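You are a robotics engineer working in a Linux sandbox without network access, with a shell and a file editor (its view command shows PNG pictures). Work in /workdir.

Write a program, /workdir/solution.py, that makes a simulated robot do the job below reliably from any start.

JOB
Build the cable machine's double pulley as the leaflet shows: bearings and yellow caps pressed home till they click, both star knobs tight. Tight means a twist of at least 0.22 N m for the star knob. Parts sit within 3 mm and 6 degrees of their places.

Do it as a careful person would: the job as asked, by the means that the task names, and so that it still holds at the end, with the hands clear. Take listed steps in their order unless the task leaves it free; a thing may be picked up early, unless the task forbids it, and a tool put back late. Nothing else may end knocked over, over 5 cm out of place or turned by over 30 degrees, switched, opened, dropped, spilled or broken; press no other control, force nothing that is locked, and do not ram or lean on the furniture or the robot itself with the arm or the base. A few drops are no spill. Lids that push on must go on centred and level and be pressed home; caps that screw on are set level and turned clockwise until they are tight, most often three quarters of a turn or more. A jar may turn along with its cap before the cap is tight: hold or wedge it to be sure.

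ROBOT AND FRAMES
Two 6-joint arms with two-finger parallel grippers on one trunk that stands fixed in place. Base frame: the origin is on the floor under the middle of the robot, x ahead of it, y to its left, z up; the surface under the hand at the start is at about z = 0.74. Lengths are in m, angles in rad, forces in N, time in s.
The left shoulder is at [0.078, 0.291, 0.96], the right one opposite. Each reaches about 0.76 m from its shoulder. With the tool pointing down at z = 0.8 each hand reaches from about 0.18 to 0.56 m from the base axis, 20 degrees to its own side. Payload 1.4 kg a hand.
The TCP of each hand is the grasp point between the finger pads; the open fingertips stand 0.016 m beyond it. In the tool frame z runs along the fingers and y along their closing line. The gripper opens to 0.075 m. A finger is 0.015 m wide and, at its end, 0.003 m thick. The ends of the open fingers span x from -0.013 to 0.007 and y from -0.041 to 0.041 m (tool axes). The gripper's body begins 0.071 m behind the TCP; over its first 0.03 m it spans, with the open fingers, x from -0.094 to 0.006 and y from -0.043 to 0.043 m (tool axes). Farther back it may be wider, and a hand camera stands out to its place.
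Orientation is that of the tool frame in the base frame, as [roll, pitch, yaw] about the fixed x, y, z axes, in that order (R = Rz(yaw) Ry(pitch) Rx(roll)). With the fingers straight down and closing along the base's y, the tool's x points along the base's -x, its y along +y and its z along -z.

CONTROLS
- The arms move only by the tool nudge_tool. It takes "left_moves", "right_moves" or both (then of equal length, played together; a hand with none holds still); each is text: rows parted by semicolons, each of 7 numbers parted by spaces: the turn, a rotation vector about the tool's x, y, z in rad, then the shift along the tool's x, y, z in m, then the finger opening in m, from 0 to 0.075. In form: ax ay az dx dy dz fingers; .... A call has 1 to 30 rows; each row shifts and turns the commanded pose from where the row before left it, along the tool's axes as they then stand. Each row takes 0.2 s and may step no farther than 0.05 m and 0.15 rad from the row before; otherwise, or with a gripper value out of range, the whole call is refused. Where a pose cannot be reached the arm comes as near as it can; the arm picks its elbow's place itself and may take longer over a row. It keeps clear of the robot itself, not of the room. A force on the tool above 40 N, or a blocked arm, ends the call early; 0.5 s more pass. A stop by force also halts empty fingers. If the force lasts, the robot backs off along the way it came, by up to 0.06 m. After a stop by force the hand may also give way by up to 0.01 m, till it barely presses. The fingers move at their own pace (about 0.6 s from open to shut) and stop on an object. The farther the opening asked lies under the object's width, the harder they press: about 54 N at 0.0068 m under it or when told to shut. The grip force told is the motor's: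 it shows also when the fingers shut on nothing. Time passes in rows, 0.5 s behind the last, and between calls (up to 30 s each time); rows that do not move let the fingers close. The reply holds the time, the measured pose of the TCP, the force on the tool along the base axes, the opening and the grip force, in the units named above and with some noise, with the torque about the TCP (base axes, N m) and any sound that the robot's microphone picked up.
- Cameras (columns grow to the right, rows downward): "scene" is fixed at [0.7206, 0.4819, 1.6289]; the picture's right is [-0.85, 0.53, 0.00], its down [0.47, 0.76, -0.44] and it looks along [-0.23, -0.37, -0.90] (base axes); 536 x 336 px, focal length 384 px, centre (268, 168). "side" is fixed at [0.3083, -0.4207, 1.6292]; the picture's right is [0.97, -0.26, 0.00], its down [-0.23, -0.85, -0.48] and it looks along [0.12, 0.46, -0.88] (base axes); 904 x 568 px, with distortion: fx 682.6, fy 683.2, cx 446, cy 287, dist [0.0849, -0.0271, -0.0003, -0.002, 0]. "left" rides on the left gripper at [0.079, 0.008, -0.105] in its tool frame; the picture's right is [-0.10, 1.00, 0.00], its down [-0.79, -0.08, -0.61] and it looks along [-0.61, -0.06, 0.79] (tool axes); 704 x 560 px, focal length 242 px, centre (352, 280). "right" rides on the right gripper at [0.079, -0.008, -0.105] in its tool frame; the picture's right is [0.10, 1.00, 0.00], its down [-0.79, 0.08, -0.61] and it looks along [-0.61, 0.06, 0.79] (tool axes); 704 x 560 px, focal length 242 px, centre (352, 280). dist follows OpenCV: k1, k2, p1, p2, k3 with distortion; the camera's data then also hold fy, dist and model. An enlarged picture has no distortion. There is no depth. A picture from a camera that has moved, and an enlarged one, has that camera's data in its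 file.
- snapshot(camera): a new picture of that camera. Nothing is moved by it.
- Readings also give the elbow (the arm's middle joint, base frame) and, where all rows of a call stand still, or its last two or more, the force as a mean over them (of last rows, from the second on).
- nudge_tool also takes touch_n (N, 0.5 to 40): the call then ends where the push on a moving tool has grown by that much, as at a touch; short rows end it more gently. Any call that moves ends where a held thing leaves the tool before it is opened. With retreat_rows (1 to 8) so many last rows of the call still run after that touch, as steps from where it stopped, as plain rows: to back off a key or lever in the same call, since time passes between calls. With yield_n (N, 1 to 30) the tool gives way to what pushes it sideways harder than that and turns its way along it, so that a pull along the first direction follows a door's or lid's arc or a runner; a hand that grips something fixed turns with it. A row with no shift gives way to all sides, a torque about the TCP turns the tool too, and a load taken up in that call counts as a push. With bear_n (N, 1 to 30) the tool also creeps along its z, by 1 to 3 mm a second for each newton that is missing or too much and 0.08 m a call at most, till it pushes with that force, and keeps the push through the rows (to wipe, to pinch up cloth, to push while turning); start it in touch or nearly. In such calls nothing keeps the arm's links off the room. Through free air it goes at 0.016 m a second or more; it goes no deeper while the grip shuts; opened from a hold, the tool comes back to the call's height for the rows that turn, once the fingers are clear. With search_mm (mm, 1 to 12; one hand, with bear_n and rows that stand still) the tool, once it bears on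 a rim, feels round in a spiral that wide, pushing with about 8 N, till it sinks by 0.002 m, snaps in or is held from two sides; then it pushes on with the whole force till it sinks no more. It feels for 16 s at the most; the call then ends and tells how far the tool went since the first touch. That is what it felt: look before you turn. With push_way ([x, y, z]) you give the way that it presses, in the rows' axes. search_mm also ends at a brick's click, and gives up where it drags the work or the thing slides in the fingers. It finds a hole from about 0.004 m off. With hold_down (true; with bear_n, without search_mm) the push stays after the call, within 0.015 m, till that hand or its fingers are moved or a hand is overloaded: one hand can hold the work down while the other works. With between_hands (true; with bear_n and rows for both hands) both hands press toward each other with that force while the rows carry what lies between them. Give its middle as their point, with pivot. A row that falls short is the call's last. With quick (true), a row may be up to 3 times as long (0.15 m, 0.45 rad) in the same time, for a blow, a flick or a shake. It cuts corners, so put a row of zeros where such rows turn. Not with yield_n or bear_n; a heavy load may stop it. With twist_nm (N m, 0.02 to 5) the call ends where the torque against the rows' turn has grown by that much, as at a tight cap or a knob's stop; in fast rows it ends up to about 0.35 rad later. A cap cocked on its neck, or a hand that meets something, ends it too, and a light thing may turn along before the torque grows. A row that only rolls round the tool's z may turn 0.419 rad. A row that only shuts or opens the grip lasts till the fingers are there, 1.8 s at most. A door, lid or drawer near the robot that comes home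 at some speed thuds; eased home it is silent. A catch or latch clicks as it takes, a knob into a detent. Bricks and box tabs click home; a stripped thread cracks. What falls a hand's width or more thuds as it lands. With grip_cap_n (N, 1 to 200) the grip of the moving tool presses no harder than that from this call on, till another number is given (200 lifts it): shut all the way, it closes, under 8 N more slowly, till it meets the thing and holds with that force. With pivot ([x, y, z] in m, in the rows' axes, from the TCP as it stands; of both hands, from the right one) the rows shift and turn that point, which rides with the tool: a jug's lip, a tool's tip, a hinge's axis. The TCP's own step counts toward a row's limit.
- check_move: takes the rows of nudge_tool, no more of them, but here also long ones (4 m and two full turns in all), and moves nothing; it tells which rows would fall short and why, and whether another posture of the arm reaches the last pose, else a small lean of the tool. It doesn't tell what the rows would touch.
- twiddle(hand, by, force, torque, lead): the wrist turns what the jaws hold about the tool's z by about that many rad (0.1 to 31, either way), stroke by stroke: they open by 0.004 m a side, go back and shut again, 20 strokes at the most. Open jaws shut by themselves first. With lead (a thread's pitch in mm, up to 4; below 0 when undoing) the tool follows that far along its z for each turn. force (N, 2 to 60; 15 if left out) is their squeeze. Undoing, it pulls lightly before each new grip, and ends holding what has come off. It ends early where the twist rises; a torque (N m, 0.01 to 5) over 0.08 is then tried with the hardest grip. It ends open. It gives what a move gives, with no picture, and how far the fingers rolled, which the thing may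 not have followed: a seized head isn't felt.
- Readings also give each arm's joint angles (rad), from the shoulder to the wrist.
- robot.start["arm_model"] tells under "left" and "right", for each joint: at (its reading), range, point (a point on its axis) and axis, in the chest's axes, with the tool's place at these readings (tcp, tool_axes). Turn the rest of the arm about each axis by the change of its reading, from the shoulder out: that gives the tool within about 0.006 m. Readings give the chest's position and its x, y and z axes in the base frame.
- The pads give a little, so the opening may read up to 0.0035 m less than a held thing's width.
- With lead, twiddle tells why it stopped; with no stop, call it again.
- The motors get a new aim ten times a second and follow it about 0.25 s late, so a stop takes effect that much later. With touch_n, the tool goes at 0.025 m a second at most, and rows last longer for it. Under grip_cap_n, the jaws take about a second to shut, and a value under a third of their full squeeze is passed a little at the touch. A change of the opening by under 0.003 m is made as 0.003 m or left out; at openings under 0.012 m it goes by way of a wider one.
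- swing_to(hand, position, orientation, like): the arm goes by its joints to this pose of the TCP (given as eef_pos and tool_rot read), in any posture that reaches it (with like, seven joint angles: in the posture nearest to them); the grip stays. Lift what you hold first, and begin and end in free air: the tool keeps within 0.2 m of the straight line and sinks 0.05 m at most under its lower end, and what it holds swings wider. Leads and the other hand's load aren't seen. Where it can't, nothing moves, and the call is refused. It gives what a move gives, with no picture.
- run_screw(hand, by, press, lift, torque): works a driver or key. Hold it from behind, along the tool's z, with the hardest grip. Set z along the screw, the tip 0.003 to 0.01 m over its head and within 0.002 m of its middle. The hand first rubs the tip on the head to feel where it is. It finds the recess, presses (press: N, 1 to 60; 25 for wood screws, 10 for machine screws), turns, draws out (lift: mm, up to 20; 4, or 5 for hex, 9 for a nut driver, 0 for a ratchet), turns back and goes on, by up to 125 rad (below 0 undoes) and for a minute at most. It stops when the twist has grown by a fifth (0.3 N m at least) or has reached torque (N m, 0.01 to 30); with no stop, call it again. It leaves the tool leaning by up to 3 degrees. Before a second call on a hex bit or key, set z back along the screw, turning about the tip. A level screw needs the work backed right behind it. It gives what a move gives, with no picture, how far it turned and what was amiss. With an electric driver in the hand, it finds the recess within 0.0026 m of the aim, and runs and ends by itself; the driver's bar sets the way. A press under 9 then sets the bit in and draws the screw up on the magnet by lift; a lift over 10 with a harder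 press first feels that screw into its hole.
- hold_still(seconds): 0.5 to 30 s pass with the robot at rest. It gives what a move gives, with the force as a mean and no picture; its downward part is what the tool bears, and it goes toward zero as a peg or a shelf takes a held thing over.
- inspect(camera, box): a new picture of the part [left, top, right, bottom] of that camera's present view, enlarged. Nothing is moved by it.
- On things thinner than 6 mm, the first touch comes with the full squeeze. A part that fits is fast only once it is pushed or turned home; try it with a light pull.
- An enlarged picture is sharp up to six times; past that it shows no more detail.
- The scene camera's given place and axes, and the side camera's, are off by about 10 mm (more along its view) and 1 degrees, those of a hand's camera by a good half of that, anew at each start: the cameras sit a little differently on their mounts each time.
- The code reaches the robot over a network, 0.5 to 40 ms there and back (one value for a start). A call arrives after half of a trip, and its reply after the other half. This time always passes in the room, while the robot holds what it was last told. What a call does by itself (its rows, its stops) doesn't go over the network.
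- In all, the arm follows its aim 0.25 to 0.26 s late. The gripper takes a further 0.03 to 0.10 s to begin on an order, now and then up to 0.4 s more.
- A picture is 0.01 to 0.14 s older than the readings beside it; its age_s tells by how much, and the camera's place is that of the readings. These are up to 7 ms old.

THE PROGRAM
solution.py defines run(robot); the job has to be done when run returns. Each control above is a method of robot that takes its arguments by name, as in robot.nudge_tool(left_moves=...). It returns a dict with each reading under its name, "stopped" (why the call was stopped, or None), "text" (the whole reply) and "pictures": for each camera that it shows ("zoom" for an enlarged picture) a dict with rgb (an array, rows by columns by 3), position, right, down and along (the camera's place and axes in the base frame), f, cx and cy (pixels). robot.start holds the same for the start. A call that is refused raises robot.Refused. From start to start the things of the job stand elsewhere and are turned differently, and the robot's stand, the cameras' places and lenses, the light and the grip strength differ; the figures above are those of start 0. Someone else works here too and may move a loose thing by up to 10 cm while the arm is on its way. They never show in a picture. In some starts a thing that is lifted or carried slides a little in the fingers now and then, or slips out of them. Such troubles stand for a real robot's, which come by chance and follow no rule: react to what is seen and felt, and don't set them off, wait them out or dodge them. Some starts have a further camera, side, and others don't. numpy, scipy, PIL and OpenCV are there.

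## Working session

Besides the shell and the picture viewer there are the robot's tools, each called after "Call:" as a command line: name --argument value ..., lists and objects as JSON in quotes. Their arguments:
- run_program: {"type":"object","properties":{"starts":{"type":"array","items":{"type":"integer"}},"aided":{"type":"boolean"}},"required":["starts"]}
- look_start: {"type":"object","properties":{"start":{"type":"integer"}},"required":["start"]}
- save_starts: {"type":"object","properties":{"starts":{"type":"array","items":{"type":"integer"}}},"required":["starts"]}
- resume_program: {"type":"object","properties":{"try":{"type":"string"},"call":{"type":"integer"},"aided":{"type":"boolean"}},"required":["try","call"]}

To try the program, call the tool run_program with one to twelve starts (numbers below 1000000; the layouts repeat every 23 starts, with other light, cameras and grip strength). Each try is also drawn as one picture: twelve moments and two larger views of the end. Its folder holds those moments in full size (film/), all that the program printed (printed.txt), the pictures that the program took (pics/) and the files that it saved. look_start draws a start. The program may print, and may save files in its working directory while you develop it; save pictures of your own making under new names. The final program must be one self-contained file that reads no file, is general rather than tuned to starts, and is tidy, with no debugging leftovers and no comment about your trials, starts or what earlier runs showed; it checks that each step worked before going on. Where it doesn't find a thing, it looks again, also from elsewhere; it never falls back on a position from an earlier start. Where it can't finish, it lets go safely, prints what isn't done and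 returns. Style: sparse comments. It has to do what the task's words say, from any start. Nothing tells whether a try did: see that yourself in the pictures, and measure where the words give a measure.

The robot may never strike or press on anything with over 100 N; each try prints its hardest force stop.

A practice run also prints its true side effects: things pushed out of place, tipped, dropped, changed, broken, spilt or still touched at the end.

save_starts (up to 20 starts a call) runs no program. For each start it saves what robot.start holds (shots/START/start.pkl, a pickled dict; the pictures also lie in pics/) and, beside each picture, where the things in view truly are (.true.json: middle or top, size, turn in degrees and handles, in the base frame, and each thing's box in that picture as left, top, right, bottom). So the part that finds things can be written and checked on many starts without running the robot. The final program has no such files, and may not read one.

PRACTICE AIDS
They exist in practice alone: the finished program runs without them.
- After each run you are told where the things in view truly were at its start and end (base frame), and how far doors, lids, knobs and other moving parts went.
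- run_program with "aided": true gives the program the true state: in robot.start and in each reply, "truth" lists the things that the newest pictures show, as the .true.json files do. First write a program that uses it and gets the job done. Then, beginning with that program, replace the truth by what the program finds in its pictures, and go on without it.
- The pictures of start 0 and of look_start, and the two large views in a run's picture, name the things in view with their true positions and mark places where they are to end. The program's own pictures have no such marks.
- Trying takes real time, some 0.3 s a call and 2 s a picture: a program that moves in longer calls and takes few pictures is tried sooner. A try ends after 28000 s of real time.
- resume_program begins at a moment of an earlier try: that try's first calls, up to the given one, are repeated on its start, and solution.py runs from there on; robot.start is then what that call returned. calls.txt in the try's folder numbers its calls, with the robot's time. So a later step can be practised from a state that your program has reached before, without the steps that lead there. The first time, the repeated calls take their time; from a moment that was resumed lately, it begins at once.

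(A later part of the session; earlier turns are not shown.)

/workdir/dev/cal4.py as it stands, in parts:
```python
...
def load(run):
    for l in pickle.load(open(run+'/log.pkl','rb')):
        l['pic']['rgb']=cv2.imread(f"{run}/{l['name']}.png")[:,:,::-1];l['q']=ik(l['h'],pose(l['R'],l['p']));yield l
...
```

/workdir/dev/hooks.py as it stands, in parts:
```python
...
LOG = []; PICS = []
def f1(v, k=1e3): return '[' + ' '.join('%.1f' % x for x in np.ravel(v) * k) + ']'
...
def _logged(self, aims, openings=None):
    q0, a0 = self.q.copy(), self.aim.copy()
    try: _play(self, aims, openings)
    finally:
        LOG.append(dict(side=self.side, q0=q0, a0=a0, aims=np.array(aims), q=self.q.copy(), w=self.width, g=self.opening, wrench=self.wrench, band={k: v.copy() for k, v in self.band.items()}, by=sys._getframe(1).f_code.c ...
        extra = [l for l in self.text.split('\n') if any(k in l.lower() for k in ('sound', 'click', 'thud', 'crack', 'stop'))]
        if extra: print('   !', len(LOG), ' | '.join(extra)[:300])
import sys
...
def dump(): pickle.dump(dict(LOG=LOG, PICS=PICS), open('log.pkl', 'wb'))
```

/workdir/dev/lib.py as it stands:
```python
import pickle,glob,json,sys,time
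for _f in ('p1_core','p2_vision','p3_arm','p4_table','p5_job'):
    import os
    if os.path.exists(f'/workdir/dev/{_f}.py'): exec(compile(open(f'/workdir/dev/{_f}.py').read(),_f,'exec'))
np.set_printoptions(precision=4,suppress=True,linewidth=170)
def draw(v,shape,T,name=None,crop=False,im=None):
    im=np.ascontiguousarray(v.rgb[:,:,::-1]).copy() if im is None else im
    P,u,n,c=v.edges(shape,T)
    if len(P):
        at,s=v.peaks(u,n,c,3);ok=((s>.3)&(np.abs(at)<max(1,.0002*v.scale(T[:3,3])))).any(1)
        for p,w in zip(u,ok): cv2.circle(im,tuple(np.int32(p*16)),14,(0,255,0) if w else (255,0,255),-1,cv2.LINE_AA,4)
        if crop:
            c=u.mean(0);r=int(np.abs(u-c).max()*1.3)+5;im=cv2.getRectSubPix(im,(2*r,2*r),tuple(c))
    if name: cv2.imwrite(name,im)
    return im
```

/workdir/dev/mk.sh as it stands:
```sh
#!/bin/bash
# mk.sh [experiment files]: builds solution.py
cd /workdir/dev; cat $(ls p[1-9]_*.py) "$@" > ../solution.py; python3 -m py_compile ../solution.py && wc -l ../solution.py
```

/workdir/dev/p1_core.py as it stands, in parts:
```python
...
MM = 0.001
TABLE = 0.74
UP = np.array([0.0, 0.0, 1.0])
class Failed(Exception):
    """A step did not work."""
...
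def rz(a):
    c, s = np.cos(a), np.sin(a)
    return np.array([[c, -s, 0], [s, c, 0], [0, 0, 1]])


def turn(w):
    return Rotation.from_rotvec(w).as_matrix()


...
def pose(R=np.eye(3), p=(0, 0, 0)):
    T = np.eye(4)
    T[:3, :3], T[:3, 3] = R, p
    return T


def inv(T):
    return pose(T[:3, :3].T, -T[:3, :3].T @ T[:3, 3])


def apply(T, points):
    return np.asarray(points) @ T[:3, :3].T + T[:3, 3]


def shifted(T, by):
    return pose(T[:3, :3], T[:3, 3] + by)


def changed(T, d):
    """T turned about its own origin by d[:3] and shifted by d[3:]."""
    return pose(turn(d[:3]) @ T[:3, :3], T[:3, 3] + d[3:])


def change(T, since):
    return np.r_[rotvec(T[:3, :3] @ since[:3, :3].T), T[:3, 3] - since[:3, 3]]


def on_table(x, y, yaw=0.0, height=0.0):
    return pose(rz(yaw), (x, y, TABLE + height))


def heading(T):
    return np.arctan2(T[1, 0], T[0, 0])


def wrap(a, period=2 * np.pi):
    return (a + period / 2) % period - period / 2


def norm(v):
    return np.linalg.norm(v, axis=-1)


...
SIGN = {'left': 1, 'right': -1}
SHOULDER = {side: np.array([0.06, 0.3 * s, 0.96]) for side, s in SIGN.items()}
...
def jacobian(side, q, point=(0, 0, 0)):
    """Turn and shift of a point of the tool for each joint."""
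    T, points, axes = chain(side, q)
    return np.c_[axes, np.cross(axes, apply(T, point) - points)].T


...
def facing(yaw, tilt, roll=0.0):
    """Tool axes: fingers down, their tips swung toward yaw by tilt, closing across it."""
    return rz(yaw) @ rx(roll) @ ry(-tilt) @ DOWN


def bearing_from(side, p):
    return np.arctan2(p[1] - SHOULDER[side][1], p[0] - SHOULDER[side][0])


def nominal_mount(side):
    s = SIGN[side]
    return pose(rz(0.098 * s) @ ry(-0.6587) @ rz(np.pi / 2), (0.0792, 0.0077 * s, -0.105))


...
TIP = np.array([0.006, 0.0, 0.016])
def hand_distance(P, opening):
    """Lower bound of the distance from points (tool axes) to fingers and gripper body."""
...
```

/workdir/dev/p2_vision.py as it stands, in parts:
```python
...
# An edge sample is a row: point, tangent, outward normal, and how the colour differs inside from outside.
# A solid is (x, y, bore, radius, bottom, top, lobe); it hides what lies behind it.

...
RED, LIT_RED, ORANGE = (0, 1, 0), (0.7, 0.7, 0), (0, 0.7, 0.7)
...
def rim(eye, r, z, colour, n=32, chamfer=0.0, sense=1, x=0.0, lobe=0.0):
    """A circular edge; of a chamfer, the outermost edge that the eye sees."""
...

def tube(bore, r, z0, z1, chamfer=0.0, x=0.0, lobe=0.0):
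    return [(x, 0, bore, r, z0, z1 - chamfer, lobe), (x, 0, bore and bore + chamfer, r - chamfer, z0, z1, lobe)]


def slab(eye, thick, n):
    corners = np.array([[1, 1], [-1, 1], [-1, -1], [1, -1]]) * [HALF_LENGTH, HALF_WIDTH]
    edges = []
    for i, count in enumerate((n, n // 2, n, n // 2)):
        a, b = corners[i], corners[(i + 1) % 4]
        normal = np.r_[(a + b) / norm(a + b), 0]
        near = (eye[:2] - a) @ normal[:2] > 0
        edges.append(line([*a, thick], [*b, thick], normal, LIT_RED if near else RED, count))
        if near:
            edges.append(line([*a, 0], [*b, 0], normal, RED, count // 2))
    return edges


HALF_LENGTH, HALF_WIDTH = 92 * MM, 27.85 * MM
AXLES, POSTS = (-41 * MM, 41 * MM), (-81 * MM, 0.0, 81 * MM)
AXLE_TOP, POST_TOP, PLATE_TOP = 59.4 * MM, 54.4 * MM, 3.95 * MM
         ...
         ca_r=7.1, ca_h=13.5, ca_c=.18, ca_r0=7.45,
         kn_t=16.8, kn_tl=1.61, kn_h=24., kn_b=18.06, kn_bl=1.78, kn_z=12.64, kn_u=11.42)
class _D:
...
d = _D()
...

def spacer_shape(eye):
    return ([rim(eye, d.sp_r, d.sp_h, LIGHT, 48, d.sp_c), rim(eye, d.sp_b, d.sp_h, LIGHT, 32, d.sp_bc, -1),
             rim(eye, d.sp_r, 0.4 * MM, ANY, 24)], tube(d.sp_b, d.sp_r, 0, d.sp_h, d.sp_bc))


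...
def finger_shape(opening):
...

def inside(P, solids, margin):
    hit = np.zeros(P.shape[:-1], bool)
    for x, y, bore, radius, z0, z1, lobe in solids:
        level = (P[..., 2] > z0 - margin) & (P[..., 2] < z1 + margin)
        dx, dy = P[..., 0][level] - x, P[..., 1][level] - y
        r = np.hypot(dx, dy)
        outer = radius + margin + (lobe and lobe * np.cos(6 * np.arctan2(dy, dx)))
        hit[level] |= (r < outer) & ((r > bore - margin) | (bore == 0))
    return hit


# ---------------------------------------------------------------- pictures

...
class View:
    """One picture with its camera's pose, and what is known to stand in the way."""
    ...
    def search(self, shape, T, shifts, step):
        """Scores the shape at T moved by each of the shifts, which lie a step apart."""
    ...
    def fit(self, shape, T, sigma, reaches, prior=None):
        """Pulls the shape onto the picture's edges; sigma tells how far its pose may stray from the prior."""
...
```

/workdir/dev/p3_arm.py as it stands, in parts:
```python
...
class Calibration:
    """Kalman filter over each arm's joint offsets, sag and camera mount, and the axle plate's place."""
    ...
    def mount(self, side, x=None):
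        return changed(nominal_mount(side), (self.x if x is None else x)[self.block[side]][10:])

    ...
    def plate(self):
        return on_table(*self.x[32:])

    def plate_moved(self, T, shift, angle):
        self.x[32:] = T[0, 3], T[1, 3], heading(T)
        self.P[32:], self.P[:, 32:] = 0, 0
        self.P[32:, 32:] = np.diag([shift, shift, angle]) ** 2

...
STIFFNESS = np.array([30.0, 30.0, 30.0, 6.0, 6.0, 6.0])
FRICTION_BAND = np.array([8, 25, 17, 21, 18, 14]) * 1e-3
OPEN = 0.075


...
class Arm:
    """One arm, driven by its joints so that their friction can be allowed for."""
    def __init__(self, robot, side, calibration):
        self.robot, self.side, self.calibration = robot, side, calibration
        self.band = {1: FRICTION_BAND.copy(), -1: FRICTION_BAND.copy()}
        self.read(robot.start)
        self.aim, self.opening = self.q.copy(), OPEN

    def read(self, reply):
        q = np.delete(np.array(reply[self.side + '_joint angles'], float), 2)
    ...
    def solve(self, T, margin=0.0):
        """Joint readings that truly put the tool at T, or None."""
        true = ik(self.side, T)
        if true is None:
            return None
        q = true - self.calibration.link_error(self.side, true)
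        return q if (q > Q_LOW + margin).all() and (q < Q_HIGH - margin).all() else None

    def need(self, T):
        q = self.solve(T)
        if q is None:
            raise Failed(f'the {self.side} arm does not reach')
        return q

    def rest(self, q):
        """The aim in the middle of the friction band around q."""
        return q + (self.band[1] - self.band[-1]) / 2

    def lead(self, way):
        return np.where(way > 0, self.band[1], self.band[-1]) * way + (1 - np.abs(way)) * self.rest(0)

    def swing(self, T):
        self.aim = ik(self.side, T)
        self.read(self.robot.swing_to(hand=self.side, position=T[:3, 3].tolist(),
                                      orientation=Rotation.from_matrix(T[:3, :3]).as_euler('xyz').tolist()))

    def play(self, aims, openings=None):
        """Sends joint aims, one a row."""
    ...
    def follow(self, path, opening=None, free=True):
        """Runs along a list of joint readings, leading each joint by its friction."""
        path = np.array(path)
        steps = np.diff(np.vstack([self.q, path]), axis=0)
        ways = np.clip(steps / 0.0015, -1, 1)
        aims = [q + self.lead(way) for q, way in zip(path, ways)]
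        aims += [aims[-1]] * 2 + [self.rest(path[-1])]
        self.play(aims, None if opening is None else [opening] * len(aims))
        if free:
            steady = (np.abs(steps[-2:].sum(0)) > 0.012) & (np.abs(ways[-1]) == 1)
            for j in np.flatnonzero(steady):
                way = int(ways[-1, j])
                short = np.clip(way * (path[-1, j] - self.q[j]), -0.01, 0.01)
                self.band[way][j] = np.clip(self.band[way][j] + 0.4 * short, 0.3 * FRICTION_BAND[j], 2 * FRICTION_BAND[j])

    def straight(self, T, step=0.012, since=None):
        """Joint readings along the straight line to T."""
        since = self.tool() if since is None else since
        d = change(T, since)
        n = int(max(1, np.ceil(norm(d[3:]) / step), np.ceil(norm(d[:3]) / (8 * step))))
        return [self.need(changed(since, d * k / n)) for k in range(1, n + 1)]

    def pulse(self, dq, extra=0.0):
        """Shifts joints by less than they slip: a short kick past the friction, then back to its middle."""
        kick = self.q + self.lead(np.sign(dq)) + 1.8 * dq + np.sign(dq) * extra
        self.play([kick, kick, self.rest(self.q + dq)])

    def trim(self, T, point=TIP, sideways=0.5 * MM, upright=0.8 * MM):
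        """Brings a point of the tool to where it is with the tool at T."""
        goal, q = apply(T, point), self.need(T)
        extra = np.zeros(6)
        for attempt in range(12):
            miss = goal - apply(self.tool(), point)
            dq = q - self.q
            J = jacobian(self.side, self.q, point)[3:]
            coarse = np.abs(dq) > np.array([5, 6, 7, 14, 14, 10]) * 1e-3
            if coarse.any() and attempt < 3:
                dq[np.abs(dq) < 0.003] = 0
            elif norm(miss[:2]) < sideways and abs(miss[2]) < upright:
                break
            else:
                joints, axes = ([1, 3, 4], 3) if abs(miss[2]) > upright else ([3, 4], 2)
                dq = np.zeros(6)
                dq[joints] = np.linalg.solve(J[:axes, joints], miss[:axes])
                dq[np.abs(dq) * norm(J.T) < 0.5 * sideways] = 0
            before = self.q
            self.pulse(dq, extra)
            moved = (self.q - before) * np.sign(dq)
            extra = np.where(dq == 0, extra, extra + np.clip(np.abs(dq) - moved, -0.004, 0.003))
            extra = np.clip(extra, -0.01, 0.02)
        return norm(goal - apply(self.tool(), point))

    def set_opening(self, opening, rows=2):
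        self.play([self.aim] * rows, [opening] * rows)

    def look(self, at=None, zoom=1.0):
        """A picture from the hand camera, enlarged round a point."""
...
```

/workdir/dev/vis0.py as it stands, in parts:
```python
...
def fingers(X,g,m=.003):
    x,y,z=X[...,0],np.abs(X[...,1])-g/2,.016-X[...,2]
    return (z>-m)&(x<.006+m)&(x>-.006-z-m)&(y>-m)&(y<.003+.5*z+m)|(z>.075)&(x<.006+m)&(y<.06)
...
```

View /workdir/pics/m.png

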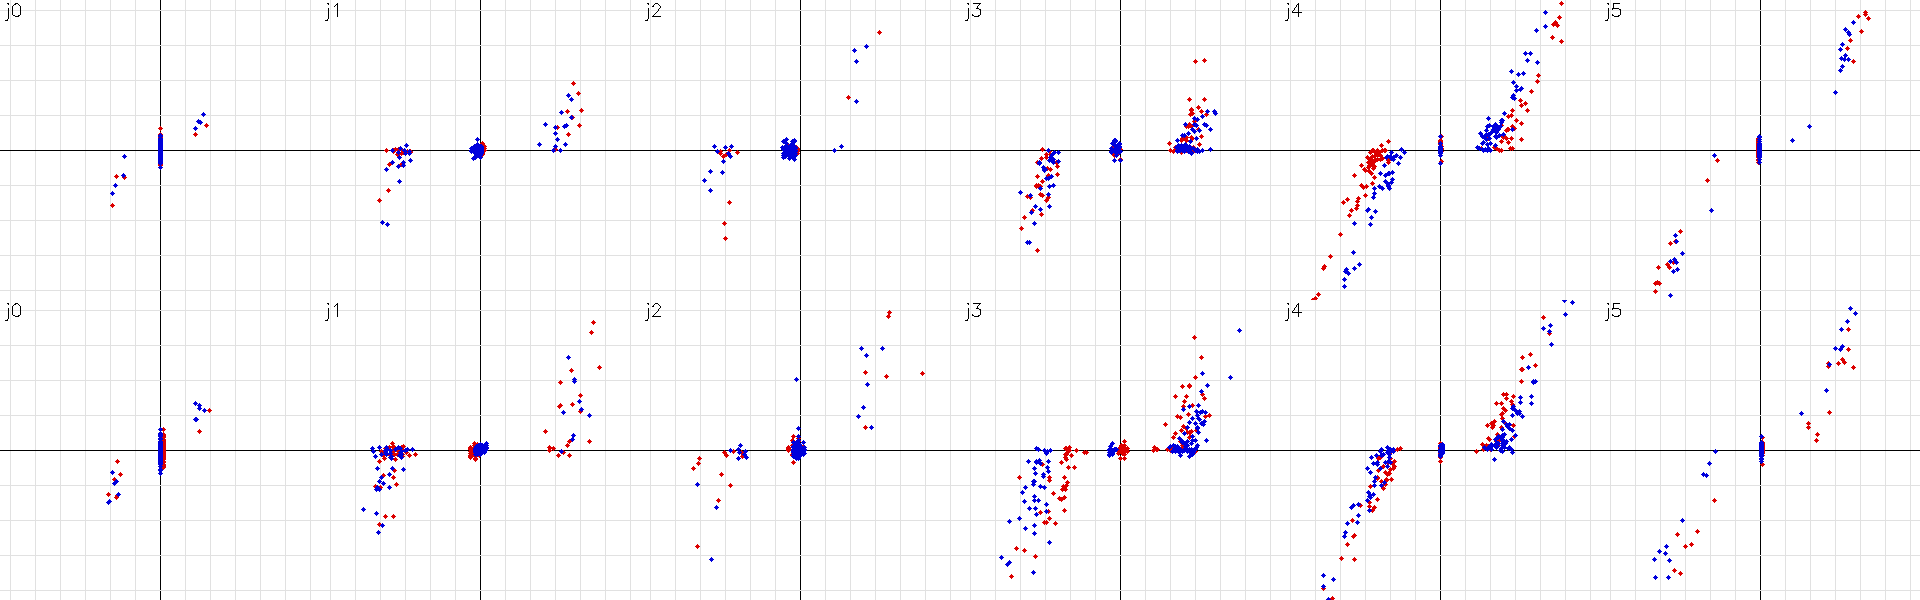

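```bash
cd /workdir/dev; cat > t2.py <<'E'
from lib import *
def back(s,cam,u,z):
    p=pickle.load(open(f'../shots/{s}/start.pkl','rb'))['pictures'][cam];v=View(p);d=v.T[:3,:3]@np.r_[(np.array(u)-v.centre)/v.f,1];return v.T[:3,3]+d*(z-v.T[2,3])/d[2]
k=536/480
for z in(.85,.89,.92):
    print(z,back(0,'side',(215,72),z),back(0,'side',(283,560),z),back(0,'side',(40,95),z),'|',back(9,'scene',((588-480)*k,(842-602)*k),z),back(9,'scene',((902-480)*k,(813-602)*k),z),'|',back(5,'scene',((663-480)*k,(433-301)*k),z))
print(pickle.load(open('../shots/0/start.pkl','rb'))['arm_model']['left'])
# clearance over the posts
a=np.arange(12)*np.pi/6
def post(x,r,h): return np.array([[x+r*np.cos(t),r*np.sin(t),z] for t in a for z in np.r_[np.arange(.004,h,.004),h]])
for kind,x,zb,g,tip in(('spacer',-.041,.004,.019,.0012),('spacer',.041,.004,.019,.0012),('sheave',.041,.012,.058,.001),('sleeve',0,.004,.016,.02),('sleeve',-.081,.004,.016,.02),('press',.041,.029,.020,0)):
    O=np.vstack([post(xx,.005 if xx in AXLES else .004,.06 if xx in AXLES else .055) for xx in AXLES+POSTS if xx!=x]);print(kind,x)
    for t in(0,8,12,16,20,24,28,32):
        row=[]
        for yaw in(0,10,20,30,45,60,90):
            R=facing(np.radians(yaw),np.radians(t));u=0 if kind=='press' else .0052*np.cos(2*np.radians(t));T=pose(R,np.array([x,0,zb+tip])-rz(np.radians(yaw))@[u,0,0]-R@TIP)
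            P=apply(inv(T),O);row.append(min(min(hand_distance(P,gg).min() for gg in(g,g+.006)),norm(P-[.084,.008,-.111]).min()-.02))
        print('  ',t,np.round(np.array(row)*1e3))
E
python3 t2.py
```

```text
0.85 [0.1695 0.453  0.85  ] [ 0.1649 -0.2866  0.85  ] [-0.0948  0.4741  0.85  ] | [0.1699 0.4556 0.85  ] [ 0.168  -0.4094  0.85  ] | [0.1912 0.4358 0.85  ]
0.89 [0.1766 0.4082 0.89  ] [ 0.1722 -0.2935  0.89  ] [-0.0741  0.4281  0.89  ] | [0.1709 0.4414 0.89  ] [ 0.169  -0.3896  0.89  ] | [0.1973 0.4126 0.89  ]
0.92 [0.182  0.3745 0.92  ] [ 0.1777 -0.2987  0.92  ] [-0.0586  0.3937  0.92  ] | [0.1716 0.4307 0.92  ] [ 0.1699 -0.3748  0.92  ] | [0.2019 0.3952 0.92  ]
{'at': [0.47176, 0.16877, 0.0, 1.49941, 1.4584, 1.54723, 0.46391], 'range': [[-2.58309, 3.01942], [-1.53589, 2.05949], [0.0, 0.0], [0.03491, 3.05433], [-1.53589, 1.53589], [0.03491, 3.10669], [-2.05949, 2.05949]], 'point': [[0.06, 0.3, -0.0409], [0.0778, 0.2909, 0.0], [0.0778, 0.2909, 0.0], [0.1173, 0.2707, 0.2603], [0.3397, 0.1573, 0.2962], [0.3759, 0.1388, 0.2228], [0.3408, 0.1558, 0.1869]], 'axis': [[0.0, 0.0, -1.0], [0.4545, 0.8907, 0.0], [0.0, 0.0, 0.0], [0.4545, 0.8907, 0.0], [0.4545, 0.8907, 0.0], [0.8906, -0.4544, 0.0151], [-0.0028, 0.0278, 0.9996]], 'slides': [False, False, False, False, False, False, False], 'tcp': [0.2972, 0.1525, 0.0558], 'tool_axes': [[-1.0, 0.0081, -0.003], [0.0081, 0.9996, -0.0278], [0.0028, -0.0278, -0.9996]]}
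spacer -0.041
   0 [ 6. -2. -8. -9. -5.  1.  5.]
   8 [ 6.  1. -2. -4. -3.  2.  5.]
   12 [ 7.  4.  3. -0. -2.  1.  6.]
   16 [ 9.  8.  7.  4. -0. -0.  6.]
   20 [13. 12. 10.  8.  2. -1.  7.]
   24 [ 9.  8.  7.  4. -2. -1.  7.]
   28 [ 7.  5.  3.  1. -5. -1.  8.]
   32 [ 6.  1. -0. -3. -7. -1.  8.]
spacer 0.041
   0 [ 6. -1. -8. -8. -6. -0.  5.]
   8 [ 6.  0. -2. -5. -4.  1.  5.]
   12 [ 6.  3.  2. -1. -3.  2.  6.]
   16 [ 8.  7.  6.  3. -1.  0.  6.]
   20 [12. 11. 10.  7.  2. -0.  7.]
   24 [10.  9.  8.  5. -1. -0.  7.]
   28 [ 7.  6.  4.  1. -4. -0.  8.]
   32 [ 0.  2.  1. -2. -6. -0.  8.]
sheave 0.041
   0 [25. 18. 11.  5. -3. -7. -7.]
   8 [25. 18. 11.  5. -3. -6. -7.]
   12 [25. 18. 11.  6. -2. -6. -7.]
   16 [25. 18. 12.  7.  1. -6. -7.]
   20 [25. 18. 13. 10.  4. -4. -6.]
   24 [23. 18. 12.  9.  2. -6. -6.]
   28 [15. 16. 11.  7. -1. -7. -6.]
   32 [ 7.  9. 11.  5. -3. -7. -6.]
sleeve 0
   0 [ 4. -0. -2. -4.  1.  6. 12.]
   8 [ 8.  7.  5.  2.  3.  7. 12.]
   12 [11. 10.  8.  6.  4.  6. 12.]
   16 [14. 13. 12.  9.  6.  5. 13.]
   20 [17. 16. 15. 12.  6.  5. 13.]
   24 [15. 14. 12. 10.  4.  5. 13.]
   28 [12. 11. 10.  7.  2.  5. 14.]
   32 [ 9.  9.  7.  4.  0.  5. 14.]
sleeve -0.081
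   0 [ 3. -1. -3. -5.  0.  6. 11.]
   8 [ 7.  6.  4.  2.  2.  7. 11.]
   12 [10.  9.  8.  5.  3.  8. 11.]
   16 [13. 12. 11.  8.  5.  9. 12.]
   20 [16. 15. 14. 11.  6. 10. 12.]
   24 [19. 18. 16. 13.  9. 11. 12.]
   28 [21. 21. 19. 16. 10. 11. 13.]
   32 [24. 23. 21. 18. 12. 12. 13.]
press 0.041
   0 [ 6.  2.  1. -1.  3.  9. 14.]
   8 [ 9.  8.  6.  4.  4. 10. 14.]
   12 [11. 11.  9.  6.  5. 10. 14.]
   16 [14. 13. 12.  9.  6. 10. 14.]
   20 [17. 16. 14. 12.  7.  8. 14.]
   24 [19. 19. 17. 14.  8.  8. 14.]
   28 [20. 19. 18. 15.  9.  7. 15.]
   32 [17. 17. 15. 12.  7.  7. 15.]
```

```bash
cd /workdir/dev; python3 - <<'E'
s=open('p2_vision.py').read()
a=s.index('def tube(');b=s.index('def slab(')
s=s[:a]+'''def tube(bore, r, z0, z1, chamfer=0.0, x=0.0, lobe=0.0):
    def contains(P, margin):
        hit = (P[..., 2] > z0 - margin) & (P[..., 2] < z1 + margin) & (np.abs(P[..., 1]) < r + lobe + margin)
        dx, dy, z = (P[hit] - [x, 0, 0]).T
        cut = np.maximum(0, z - z1 + chamfer) - margin
        radius = np.hypot(dx, dy)
        hit[hit] = (radius < r - cut + (lobe and lobe * np.cos(6 * np.arctan2(dy, dx)))) & ((radius > bore + cut) | (bore == 0))
        return hit
    return [contains]


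def board(thick):
    return [lambda P, margin: (np.abs(P - [0, 0, thick / 2]) < np.array([HALF_LENGTH, HALF_WIDTH, thick / 2]) + margin).all(-1)]


'''+s[b:]
a=s.index('def inside(');b=s.index('# ---------------------------------------------------------------- pictures')
s=s[:a]+'''def inside(P, solids, margin):
    hit = np.zeros(P.shape[:-1], bool)
    for contains in solids:
        hit |= contains(P, margin)
    return hit


'''+s[b:]
s=s.replace("# A solid is (x, y, bore, radius, bottom, top, lobe); it hides what lies behind it.","# A shape gives its edge samples as seen from an eye, and the solids that hide what lies behind them.")
s=s.replace("def spacer_shape(eye):",'''def cover_shape(eye):
    holes = [rim(eye, d.co_a if x in AXLES else d.co_p, d.co_h, RED, 20, d.co_c, -1, x) for x in AXLES + POSTS]
    return slab(eye, d.co_h, 44) + holes, []


def spacer_shape(eye):''').replace("kn_u=11.42)","kn_u=11.42,\n         co_h=5., co_a=5.5, co_p=4.5, co_c=.3)")
open('p2_vision.py','w').write(s)

s=open('p3_arm.py').read()
s=s.replace("OPEN = 0.075\n","BREAKAWAY = np.array([12, 30, 23, 25, 19, 15]) * 1e-3\nOPEN = 0.075\n")
s=s.replace("        self.read(robot.start)\n","        self.breakaway = {1: BREAKAWAY.copy(), -1: BREAKAWAY.copy()}\n        self.read(robot.start)\n")
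a=s.index("        steps = np.diff(");b=s.index("        aims += [aims[-1]] * 2")
s=s[:a]+'''        way, turning_point, aims = np.zeros(6), self.q, []
        for q in path:
            moving = np.abs(q - turning_point) > 0.002
            way = np.where(moving, np.sign(q - turning_point), way)
            turning_point = np.where(moving, q, turning_point)
            aims.append(q + self.lead(way))
        last_stretch = path[-1] - np.vstack([self.q, path])[-min(4, len(path) + 1)]
'''+s[b:]
a=s.index("            steady = (np.abs(steps");b=s.index("    def straight(")
s=s[:a]+'''            for j in np.flatnonzero(last_stretch * way > 0.012):
                band = self.band[int(way[j])]
                short = np.clip(way[j] * (path[-1, j] - self.q[j]), -0.01, 0.01)
                band[j] = np.clip(band[j] + 0.4 * short, 0.3 * FRICTION_BAND[j], 2 * FRICTION_BAND[j])

'''+s[b:]
a=s.index("    def pulse(");b=s.index("    def trim(")
s=s[:a]+'''    def pulse(self, dq):
        """Shifts joints by less than they slip: a short kick past the friction, then back to its middle."""
        before, way = self.q, np.sign(dq)
        push = np.where(way > 0, self.breakaway[1], self.breakaway[-1]) + 1.3 * np.abs(dq)
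        kick = np.where(way == 0, self.rest(before), before + way * push)
        self.play([kick, kick, self.rest(before + dq)])
        moved = (self.q - before) * way
        for j in np.flatnonzero(way):
            breakaway = self.breakaway[int(way[j])]
            short = max(0.004, abs(dq[j])) if moved[j] < 0.0007 else 0.7 * (abs(dq[j]) - moved[j])
            breakaway[j] = np.clip(breakaway[j] + np.clip(short, -0.005, 0.005), 0.4 * BREAKAWAY[j], 1.8 * BREAKAWAY[j])

'''+s[b:]
s=s.replace("        extra = np.zeros(6)\n","")
a=s.index("            before = self.q\n            self.pulse(dq, extra)");b=s.index("        return norm(goal - apply(self.tool(), point))")
s=s[:a]+"            self.pulse(dq)\n"+s[b:]
s=s.replace('''    def set_opening(''','''    def bear(self, point, force, rows=8):
        """Aims that press a point of the tool, already in touch, with a force."""
        torque = jacobian(self.side, self.q, point)[3:].T @ force
        goal = self.q + self.lead(np.clip(torque / STIFFNESS / 0.03, -1, 1)) + torque / STIFFNESS
        return list(np.linspace(self.aim, goal, rows + 1)[1:])

    def set_opening(''')
s=s.replace("        self.aim, self.opening = self.q.copy(), OPEN\n","        self.aim, self.opening = self.q.copy(), OPEN\n        self.load, self.in_hand = None, None\n")
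open('p3_arm.py','w').write(s)
E
cat > p4_table.py <<'E'


# ---------------------------------------------------------------- things

def column(r, z0, z1, x=0.0):
    a = np.linspace(0, 2 * np.pi, max(10, int(r * 1200)), endpoint=False)
    return np.array([[x + r * np.cos(t), r * np.sin(t), z] for t in a for z in np.linspace(z1, z0, 2 + int((z1 - z0) / 0.007))])


def sheet(z):
    return np.array([[x, y, z] for x in np.linspace(-HALF_LENGTH, HALF_LENGTH, 32) for y in np.linspace(-HALF_WIDTH, HALF_WIDTH, 5)])


class Kind:
    """A kind of part: its edge model, its size, and how high and how wide it is gripped."""

    def __init__(self, name, shape, radius, height, grip_height, width=None, points=None):
        self.name, self.shape, self.radius, self.height = name, shape, radius * MM, height * MM
        self.grip_height, self.width = grip_height * MM, (width or 2 * radius) * MM
        self.points = column(self.radius, 0, self.height) if points is None else points


SPACER = Kind('spacer', spacer_shape, 9.5, 8, 1.3)
SHEAVE = Kind('sheave', sheave_shape, 29, 18, 1.2)
BEARING = Kind('bearing', bearing_shape, 15, 9, 1.8)
SLEEVE = Kind('sleeve', sleeve_shape, 8, 35, 21)
KNOB = Kind('star knob', knob_shape, 19.8, 24, 11, 35)
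CAP = Kind('cap', cap_shape, 7.45, 13.5, 3.5)
COVER = Kind('cover plate', cover_shape, 96, 5, -2, 56, sheet(5 * MM))
PLATE = Kind('axle plate', plate_shape, 96, 60, 38, 8, np.vstack(
    [sheet(PLATE_TOP)] + [column(5 * MM, 0, AXLE_TOP, x) for x in AXLES] + [column(4 * MM, 0, POST_TOP, x) for x in POSTS]))
BEAM = np.array([[0.18, y, z] for y in np.arange(-0.44, 0.45, 0.015) for z in (0.83, 0.85, 0.87, 0.895)])


class Thing:
    def __init__(self, kind, T):
        self.kind, self.T = kind, T

    def points(self):
        return apply(self.T, self.kind.points)


def clearance(side, T, opening, obstacles):
    """Room between the hand with its camera and the obstacle points, and between its rear and the table."""
    P = apply(inv(T), obstacles[norm(obstacles - T[:3, 3]) < 0.3])
    camera = apply(nominal_mount(side), [0, 0, -0.008])
    rear = apply(T, [camera] + [[x, y, -0.071] for x in (-0.094, 0.006) for y in (-0.046, 0.046)])
    return min(hand_distance(P, opening).min(initial=1), norm(P - camera).min(initial=1) - 0.02, rear[:, 2].min() - TABLE - 0.02)


def gripping(point, yaw, tilt, reach_in=None):
    """The tool pose with the fingers' low corner level with a point and their pads beside it."""
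    R = facing(yaw, tilt)
    reach_in = 0.0048 * np.cos(2 * tilt) * (1 if tilt >= 0 else 2) if reach_in is None else reach_in
    corner = point - rz(yaw) @ [reach_in, 0, 0] + UP * max(0.0, -0.0105 * np.sin(tilt))
    return pose(R, corner - R @ TIP)


def squares(radius, step):
    a = np.arange(-radius, radius + step / 2, step)
    return np.array([[x, y, 0] for x in a for y in a])
E
cat > p5_job.py <<'E'


# ---------------------------------------------------------------- the job

WORK_TILTS = np.radians([20, 17, 23, 26])
TRAVEL_HEIGHT = TABLE + 0.1
RESTING = [0.008, 0.008, 0.3, 0.02, 0.02, 0.006]


class Job:
    def __init__(self, robot):
        self.robot = robot
        self.calibration = Calibration()
        self.arms = [Arm(robot, side, self.calibration) for side in SIGN]
        self.plate = None
        self.loose = []
        self.mounted = []
        self.last_update = {}

    # ------------------------------------------------------------ moving about

    def stack(self):
        return [Thing(kind, self.plate.T @ pose(p=(x, 0, z))) for kind, x, z in self.mounted]

    def obstacles(self, but=None):
        things = [self.plate] + self.loose + self.stack()
        return np.vstack([BEAM] + [thing.points() for thing in things if thing is not but])

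    def raised(self, arm, T, height):
        """T lifted till the fingertips are at a height, and drawn in as far as the arm's reach asks."""
        T = shifted(T, UP * max(0.0, height - apply(T, TIP)[2]))
        inward = rz(bearing_from(arm.side, T[:3, 3])) @ [-0.005, 0, 0]
        for k in range(20):
            if arm.solve(shifted(T, k * inward), 0.01) is not None:
                return shifted(T, k * inward)
        return T

    def travel(self, arm, T, opening=None):
        """Up, across and down to T."""
        for other in self.arms:
            if other is not arm:
                self.park(other)
        self.cross(arm, T, opening)

    def cross(self, arm, T, opening=None):
        height = TRAVEL_HEIGHT + (arm.load.kind.grip_height if arm.load else 0)
        start, end = self.raised(arm, arm.tool(), height), self.raised(arm, T, height)
        if norm(change(start, arm.tool())) > 0.004:
            arm.follow(arm.straight(start, 0.02))
        a, b = arm.q, arm.need(end)
        n = int(2 + max(norm(end[:3, 3] - start[:3, 3]) / 0.025, np.abs(b - a).max() / 0.09))
        path = []
        for s in np.linspace(0, 1, n + 1)[1:]:
            q = a + (b - a) * (s - 0.6 * np.sin(2 * np.pi * s) / (2 * np.pi))
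            lifted = arm.solve(self.raised(arm, arm.tool(q), height))
            path.append(q if lifted is None else lifted)
        if norm(change(T, end)) > 0.001:
            path += [path[-1]] + arm.straight(T, 0.015, end)
        arm.follow(path, opening)

    def parking(self, arm):
        azimuth = 0.9 * SIGN[arm.side]
        return pose(facing(azimuth, 0.2), SHOULDER[arm.side] + rz(azimuth) @ [0.3, 0, 0.04])

    def park(self, arm):
        if norm(arm.tool()[:3, 3] - self.parking(arm)[:3, 3]) > 0.05:
            self.cross(arm, self.parking(arm))

    # ------------------------------------------------------------ looking

    def view(self, arm, at, zoom):
        view = arm.look(at, zoom)
        if arm.load:
            view.screens.append((arm.tool() @ arm.in_hand, self.solids(arm.load.kind)))
        return view

    @staticmethod
    def solids(kind):
        return board(COVER.height) if kind is COVER else kind.shape(UP)[1]

    def see_fingers(self, arm):
        for _ in range(3):
            view = arm.look(apply(arm.tool(), [0, 0, 0.004]), 2.4)
            view.T, view.hand = self.calibration.mount(arm.side), None
            shape, shifts = finger_shape(arm.width), squares(0.012, 0.001) @ view.T[:3, :3].T
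            start = pose(p=shifts[view.search(shape, pose(), shifts, 0.001).argmax()])
            match = view.fit(shape, start, [0.01] * 3 + [0.006] * 3, [0.004, 0.002, 0.001, 0.0005], pose())
            if match.quality > 0.7:
                return self.calibration.see_fingers(arm.side, view, match)
            arm.follow(arm.straight(shifted(arm.tool(), [0.02, -0.04 * SIGN[arm.side], 0]), 0.02))
        raise Failed(f'the {arm.side} fingers are not seen')

    def see_plate(self, arm, at=None, zoom=2.2, doubt=0.0):
        """Measures the axle plate as this arm sees it now."""
        view = self.view(arm, apply(self.plate.T, [0, 0, 0.02]) if at is None else at, zoom)
        view.screens += [(thing.T, self.solids(thing.kind)) for thing in self.stack()]
        sigma = [0.006 + doubt] * 2 + [0.1] + [0.02] * 2 + [0.004 + 0.2 * doubt]
        expected = on_table(*self.plate.T[:2, 3], heading(self.plate.T))
        match = view.fit(plate_shape, self.plate.T, sigma, [0.003, 0.0015, 0.0006], expected)
        if match.quality < 0.6:
            shifts = squares(0.02 + 0.3 * doubt, 0.002)
            for yaw in (0, 0.05, -0.05, 0.1, -0.1):
                T = changed(expected, np.r_[0, 0, yaw, 0, 0, 0])
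                T = shifted(T, shifts[view.search(plate_shape, T, shifts, 0.002).argmax()])
                other = view.fit(plate_shape, T, sigma, [0.008, 0.005, 0.003, 0.0015, 0.0006], T)
                match = max(match, other, key=lambda m: m.quality * np.sqrt(m.count))
                if match.quality > 0.7:
                    break
        if match.quality < 0.5 or match.count < 40:
            raise Failed('the axle plate is not seen')
        self.plate.T = match.T
        moved = change(match.T, self.calibration.plate())
        if norm(moved[3:5]) > 0.004 + doubt or abs(moved[2]) > 0.025 + doubt:
            self.calibration.plate_moved(match.T, 0.03, 0.1)
        if match.quality > 0.65 and np.abs(arm.q - self.last_update.get(arm.side, 9)).max() > 0.06:
            self.last_update[arm.side] = arm.q
            self.calibration.see_plate(arm.side, arm.q, view, match)
            self.plate.T = self.calibration.camera(arm.side, arm.q) @ inv(view.T) @ match.T
        return view

    def see_thing(self, arm, thing, radius, zoom):
        """Measures a loose part near where it is believed to be."""
        kind = thing.kind
        view = self.view(arm, apply(thing.T, [0, 0, kind.height / 2]), zoom)
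        step = 0.002 if kind.radius > 0.02 else 0.001
        shifts, best = squares(radius, step), (-1.0, thing.T)
        for yaw in {KNOB: np.arange(8) * np.pi / 24, COVER: (0, 0.04, -0.04)}.get(kind, (0,)):
            T = pose(rz(heading(thing.T) + yaw), thing.T[:3, 3])
            scores = view.search(kind.shape, T, shifts, step)
            best = max(best, (scores.max(), shifted(T, shifts[scores.argmax()])), key=lambda b: b[0])
        match = view.fit(kind.shape, best[1], RESTING, [2.5 * step, 0.0012, 0.0006, 0.0004])
        if match.quality < 0.55:
            raise Failed(f'the {kind.name} is not where it was')
        thing.T = match.T

    def see_load(self, arm):
        """Measures how the part lies in the fingers."""
        kind, tool = arm.load.kind, arm.tool()
        T = tool @ arm.in_hand
        view = arm.look(apply(T, [0, 0, kind.height / 2]), np.clip(0.11 / (kind.radius + 0.3 * kind.height + 0.006), 1.6, 6))
        match = view.fit(kind.shape, T, [0.03, 0.03, 0.1, 0.003, 0.003, 0.003], [0.002, 0.001, 0.0005, 0.0003])
        if match.quality < 0.55:
            raise Failed(f'the {kind.name} is not seen in the hand')
        arm.in_hand = inv(tool) @ match.T

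    # ------------------------------------------------------------ picking up and putting down

    def grasps(self, arm, thing, tilts, obstacles):
        """Ways to grip a thing, as (cost, yaw, tilt)."""
        kind = thing.kind
        point = apply(thing.T, UP * kind.grip_height)
        outward = bearing_from(arm.side, point)
        yaws = outward + np.radians(np.arange(-105, 106, 15))
        if kind is KNOB:
            yaws = outward + wrap(heading(thing.T) - outward, np.pi / 3) + np.arange(-2, 3) * np.pi / 3
        elif kind in (PLATE, COVER):
            swings = np.radians([0, -12, 12, -24, 24, 90]) if kind is PLATE else np.zeros(1)
            yaws = np.r_[heading(thing.T) + swings, heading(thing.T) + swings + np.pi]
        for rank, tilt in enumerate(tilts):
            for yaw in yaws:
                T = gripping(point, yaw, tilt)
                if arm.solve(T, 0.05) is None or arm.solve(self.raised(arm, T, TRAVEL_HEIGHT)) is None:
                    continue
                room = min(clearance(arm.side, shifted(T, UP * lift), opening, obstacles)
                           for lift, opening in ((0, kind.width), (0, self.gape(kind)), (0.05, self.gape(kind))))
                if room > 0.003:
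                    yield 0.15 * rank + 0.5 * abs(wrap(yaw - outward)) + 150 * max(0.0, 0.013 - room), yaw, tilt

    @staticmethod
    def gape(kind):
        return min(OPEN, kind.width + (0.016 if kind is KNOB else 0.012))

    def grip(self, arm, width, squeeze=0.005):
        steps = np.linspace(arm.opening, width - squeeze, max(2, int((arm.opening - width + squeeze) / 0.004)) + 1)[1:]
        arm.play([arm.aim] * (len(steps) + 2), list(steps) + [steps[-1]] * 2)
        return width - 0.005 < arm.width < width + 0.003 and arm.grip > 8

    def pick(self, arm, thing, yaw, tilt):
        kind = thing.kind

        def goal(lift=0.0):
            return shifted(gripping(apply(thing.T, UP * kind.grip_height), yaw, tilt), UP * lift)

        def measure(radius, zoom):
            if kind is PLATE:
                self.see_plate(arm)
            else:
                self.see_thing(arm, thing, radius, zoom)

        top = thing.T[2, 3] + kind.height
        zoom = np.clip(0.075 / (kind.radius + 0.3 * kind.height + 0.006), 1.5, 5)
        self.travel(arm, self.raised(arm, goal(), max(top + 0.03, TABLE + 0.075)), self.gape(kind))
        before = heading(thing.T)
        measure(0.025, min(zoom, 3.2))
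        if kind in (KNOB, COVER, PLATE):
            yaw += wrap(heading(thing.T) - before, np.pi / 3)
        above = goal(kind.height - kind.grip_height + 0.006)
        arm.follow(arm.straight(self.raised(arm, above, 0)))
        measure(0.004, zoom)
        arm.trim(self.raised(arm, goal(kind.height - kind.grip_height + 0.006), 0), TIP, 1.2 * MM, 4 * MM)
        arm.follow(arm.straight(goal(0.001), 0.006))
        arm.trim(goal(), TIP, 0.8 * MM, 0.7 * MM)
        if not self.grip(arm, kind.width):
            raise Failed(f'the {kind.name} is not between the fingers')
        arm.load, arm.in_hand = thing, inv(arm.tool()) @ thing.T
        arm.in_hand[1, 3] = 0
        if thing in self.loose:
            self.loose.remove(thing)
        if kind is not PLATE:
            self.see_load(arm)

    def let_go(self, arm, gape=None):
        kind, arm.load = arm.load.kind, None
        steps = np.linspace(arm.opening, gape or self.gape(kind), 4)[1:]
        arm.play([arm.aim] * 4, list(steps) + [steps[-1]])

    def put_down(self, arm, T):
        """Sets the load on the table at the pose T."""
        thing = arm.load
        goal = T @ inv(arm.in_hand)
        self.travel(arm, shifted(goal, 0.02 * UP))
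        arm.follow(arm.straight(shifted(goal, -0.008 * UP), 0.005), free=False)
        arm.play([arm.rest(arm.q)])
        thing.T = arm.tool() @ arm.in_hand
        thing.T = on_table(*thing.T[:2, 3], heading(thing.T))
        self.let_go(arm)
        if thing is not self.plate:
            self.loose.append(thing)

    # ------------------------------------------------------------ mounting

    def over_post(self, arm, x, height, yaw):
        """The tool pose that holds the load upright over a post."""
        R = facing(heading(self.plate.T) + yaw, np.arcsin(-arm.in_hand[0, 2]))
        R = turn(np.cross(R @ arm.in_hand[:3, 2], self.plate.T[:3, 2])) @ R
        if arm.load.kind is COVER:
            R = rz(wrap(heading(self.plate.T) - heading(R @ arm.in_hand[:3, :3]), np.pi)) @ R
        return pose(R, apply(self.plate.T, [x, 0, height]) - R @ arm.in_hand[:3, 3])

    def post_yaw(self, arm, x, heights, tilt, openings, swings=(0, -10, 10, -20, 20)):
        """The best heading of the hand at a post, from the plate's long axis."""
        obstacles, options = self.obstacles(), []
        obstacles = obstacles[norm(obstacles[:, :2] - apply(self.plate.T, [x, 0, 0])[:2]) > min(openings) / 2 + 0.002]
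        for yaw in np.radians([a + b for a in (0, 180) for b in swings]):
            poses = [gripping(apply(self.plate.T, [x, 0, h]), heading(self.plate.T) + yaw, tilt) for h in heights]
            if all(arm.solve(T, 0.08) is not None for T in poses):
                room = min(clearance(arm.side, T, opening, obstacles) for T in poses for opening in openings)
                twist = abs(wrap(heading(self.plate.T) + yaw - bearing_from(arm.side, poses[0][:3, 3])))
                if room > 0.004:
                    options.append((0.3 * twist + 100 * max(0.0, 0.013 - room), yaw))
        return min(options)[1] if options else None

    def thread(self, arm, x, seat, yaw):
        """Lowers the load over the post at x, down to the height seat."""
        kind = arm.load.kind
        top = AXLE_TOP if x in AXLES or kind is COVER else POST_TOP
        gap = 2.5 * MM

        def tip():
            return apply(self.plate.T, [x, 0, top - 0.015])

        def base():
            return apply(inv(self.plate.T) @ arm.tool(), arm.in_hand[:3, 3]) - [x, 0, 0]

        self.travel(arm, self.over_post(arm, x, top + 0.022, yaw))
        self.see_plate(arm, tip())
        self.see_load(arm)
        for attempt, aside in enumerate((0, 0, 1.5, -1.5, 3, -3)):
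            point = arm.in_hand[:3, 3]
            drift = jacobian(arm.side, arm.q, point)[3:, 1]
            ahead = drift / drift[2] * (gap + 1.2 * MM) * [1, 1, 0] + rz(heading(self.plate.T) + yaw) @ [aside * MM, 0, 0]
            arm.follow(arm.straight(shifted(self.over_post(arm, x, top + gap + 0.002, yaw), ahead), 0.008))
            for _ in range(4):
                self.see_plate(arm, tip())
                goal = shifted(self.over_post(arm, x, top + gap, yaw), ahead)
                miss = apply(goal, point) - apply(arm.tool(), point)
                if norm(miss[:2]) < 0.6 * MM and abs(miss[2]) < 1.3 * MM:
                    break
                arm.trim(goal, point, 0.4 * MM, 1.1 * MM)
            log('aligned', kind.name, x, attempt, f1(miss), f1(base()))
            dip = np.eye(6)[1] * (base()[2] - top + 0.005) / -drift[2]
            arm.follow([arm.q + dip / 2, arm.q + dip], free=False)
            log('dipped', f1(base()))
            arm.follow(arm.straight(self.over_post(arm, x, max(seat - 0.004, top - 0.018), yaw), 0.005), free=False)
            self.see_plate(arm, tip())
            log('sunk', f1(base()))
            if base()[2] < top - 0.004 and norm(base()[:2]) < 0.003:
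                break
            arm.follow(arm.straight(shifted(arm.tool(), UP * (top + 0.008 - base()[2])), 0.008), free=False)
            self.see_load(arm)
        else:
            raise Failed(f'the {kind.name} does not go on its post')
        arm.follow(arm.straight(self.over_post(arm, x, seat - 0.002, yaw), 0.008), free=False)
        log('seated', f1(base()), seat)
        arm.play([arm.rest(arm.q)])
        self.calibration.plate_moved(self.plate.T, 0.002, 0.02)
E
cat >> hooks.py <<'E'
_out = open('out.txt', 'w')
def log(*a):
    print('%d/%d' % (len(LOG), len(PICS)), *a, file=_out); _out.flush()
NAMES = {'axle spacer': SPACER, 'cable sheave': SHEAVE, 'ball bearing': BEARING, 'guard sleeve': SLEEVE, 'star knob': KNOB, 'post cap': CAP, 'cover plate': COVER, 'axle plate': PLATE}
def from_truth(job):
    T = job.robot.snapshot(camera='scene')['truth'] + job.robot.start['truth']; out = []
    for t in T:
        k = NAMES[t['name']]; c = t['centre']
        if not any(o.kind is k and norm(o.T[:2, 3] - c[:2]) < .005 for o in out):
            out.append(Thing(k, on_table(c[0], c[1], np.radians(t['yaw']) if k in (PLATE, COVER) else 0, .014 if k is COVER else 0)))
    job.plate = [o for o in out if o.kind is PLATE][0]; job.loose = [o for o in out if o.kind is not PLATE]
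E
sed -i "s/if extra: print('   !', len(LOG), /if extra: log('   !', /" hooks.py
cat > e2.py <<'E'
def start_up(robot):
    job=Job(robot);cal=job.calibration
    for a in job.arms: a.swing(job.parking(a))
    from_truth(job);cal.plate_moved(job.plate.T,.03,.1)
    for a in job.arms:
        first=True
        for r,z,dy,tilt in((.3,.96,0,.3),(.42,.88,-.7,.25),(.4,.88,.7,.1),(.46,.86,0,.35)):
            az=bearing_from(a.side,job.plate.T[:3,3]);r=min(r,norm((job.plate.T[:3,3]-SHOULDER[a.side])[:2]))
            T=pose(facing(az+dy,tilt),[*(SHOULDER[a.side]+rz(az)@[r,0,0])[:2],z]);job.travel(a,T)
            if first: job.see_fingers(a)
            d=norm(job.plate.T[:3,3]-cal.camera(a.side,a.q)[:3,3]);b=job.plate.T
            job.see_plate(a,None,np.clip(d*8,1.5,4),.05 if first else .02);first=False
            log(a.side,f1(change(job.plate.T,cal.plate())),PICS[-1]['fits'][-1]['quality'])
    log(f1(cal.x))
    return job
def best_grasp(job,kind,x,seat,tilts=WORK_TILTS):
    opts=[]
    for a in job.arms:
        for t in job.loose:
            if t.kind is kind:
                g=sorted(job.grasps(a,t,tilts,job.obstacles(t)))
                if g:
                    y=job.post_yaw(a,x,[seat+kind.grip_height,.07+kind.grip_height],g[0][2],[kind.width,job.gape(kind)])
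                    if y is not None: opts.append((g[0],a,t,y))
    return min(opts,key=lambda o:o[0]) if opts else None
def run(robot):
  try:
    job=start_up(robot);cal=job.calibration;L,R=job.arms
    g=sorted(job.grasps(L,job.plate,WORK_TILTS,job.obstacles(job.plate)));log(g[:2]);job.pick(L,job.plate,*g[0][1:]);log('w',L.width,L.grip)
    S=on_table(.27,.09,np.pi/2) if job.plate.T[0,3]<.45 else on_table(.28,-.02,np.pi/2)
    S=[T for T in(S,S@pose(rz(np.pi))) if L.solve(T@inv(L.in_hand)) is not None][0]
    job.put_down(L,S);job.cross(L,job.raised(L,L.tool(),TRAVEL_HEIGHT));job.see_plate(L);log('plate',f1(change(job.plate.T,S)))
    for kind,seat in((SPACER,.004),(SHEAVE,.012),(BEARING,.029)):
        for x in AXLES:
            o=best_grasp(job,kind,x,seat)
            if o is None: log('no grasp',kind.name);continue
            g,a,t,y=o;log('pick',kind.name,a.side,np.round(g,2),y,f1(t.T[:3,3]))
            job.pick(a,t,*g[1:]);log('picked',f1(t.T[:3,3]),'w',a.width,a.grip,f1(a.in_hand[:3,3]),f1(a.in_hand[:3,2]))
            job.thread(a,x,seat,y);job.let_go(a);job.mounted.append((kind,x,seat))
            if kind is BEARING:
                P=lambda h:gripping(apply(job.plate.T,[x,0,h]),heading(job.plate.T)+y,.35,0)
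                a.follow(a.straight(P(.046),.008));a.set_opening(.02);job.see_plate(a);a.trim(P(.043));a.follow(a.straight(P(.028),.005),free=False)
                for F in(5,10,15,20,25,30):
                    a.play(a.bear(TIP,-F*UP,4));log('press',F,f1(apply(inv(job.plate.T)@a.tool(),TIP)),a.wrench)
                job.see_plate(a);log('loaded',f1(apply(inv(job.plate.T)@a.tool(),TIP)))
                a.play(list(np.linspace(a.aim,a.rest(a.q),6)));job.mounted[-1]=(kind,x,.021)
            a.follow(a.straight(job.raised(a,a.tool(),TRAVEL_HEIGHT),.012));job.see_plate(a)
    for a in job.arms: job.park(a)
  except Exception:
    import traceback;log(traceback.format_exc())
  finally: dump()
E
./mk.sh hooks.py e2.py
```

```text
1131 ../solution.py
```

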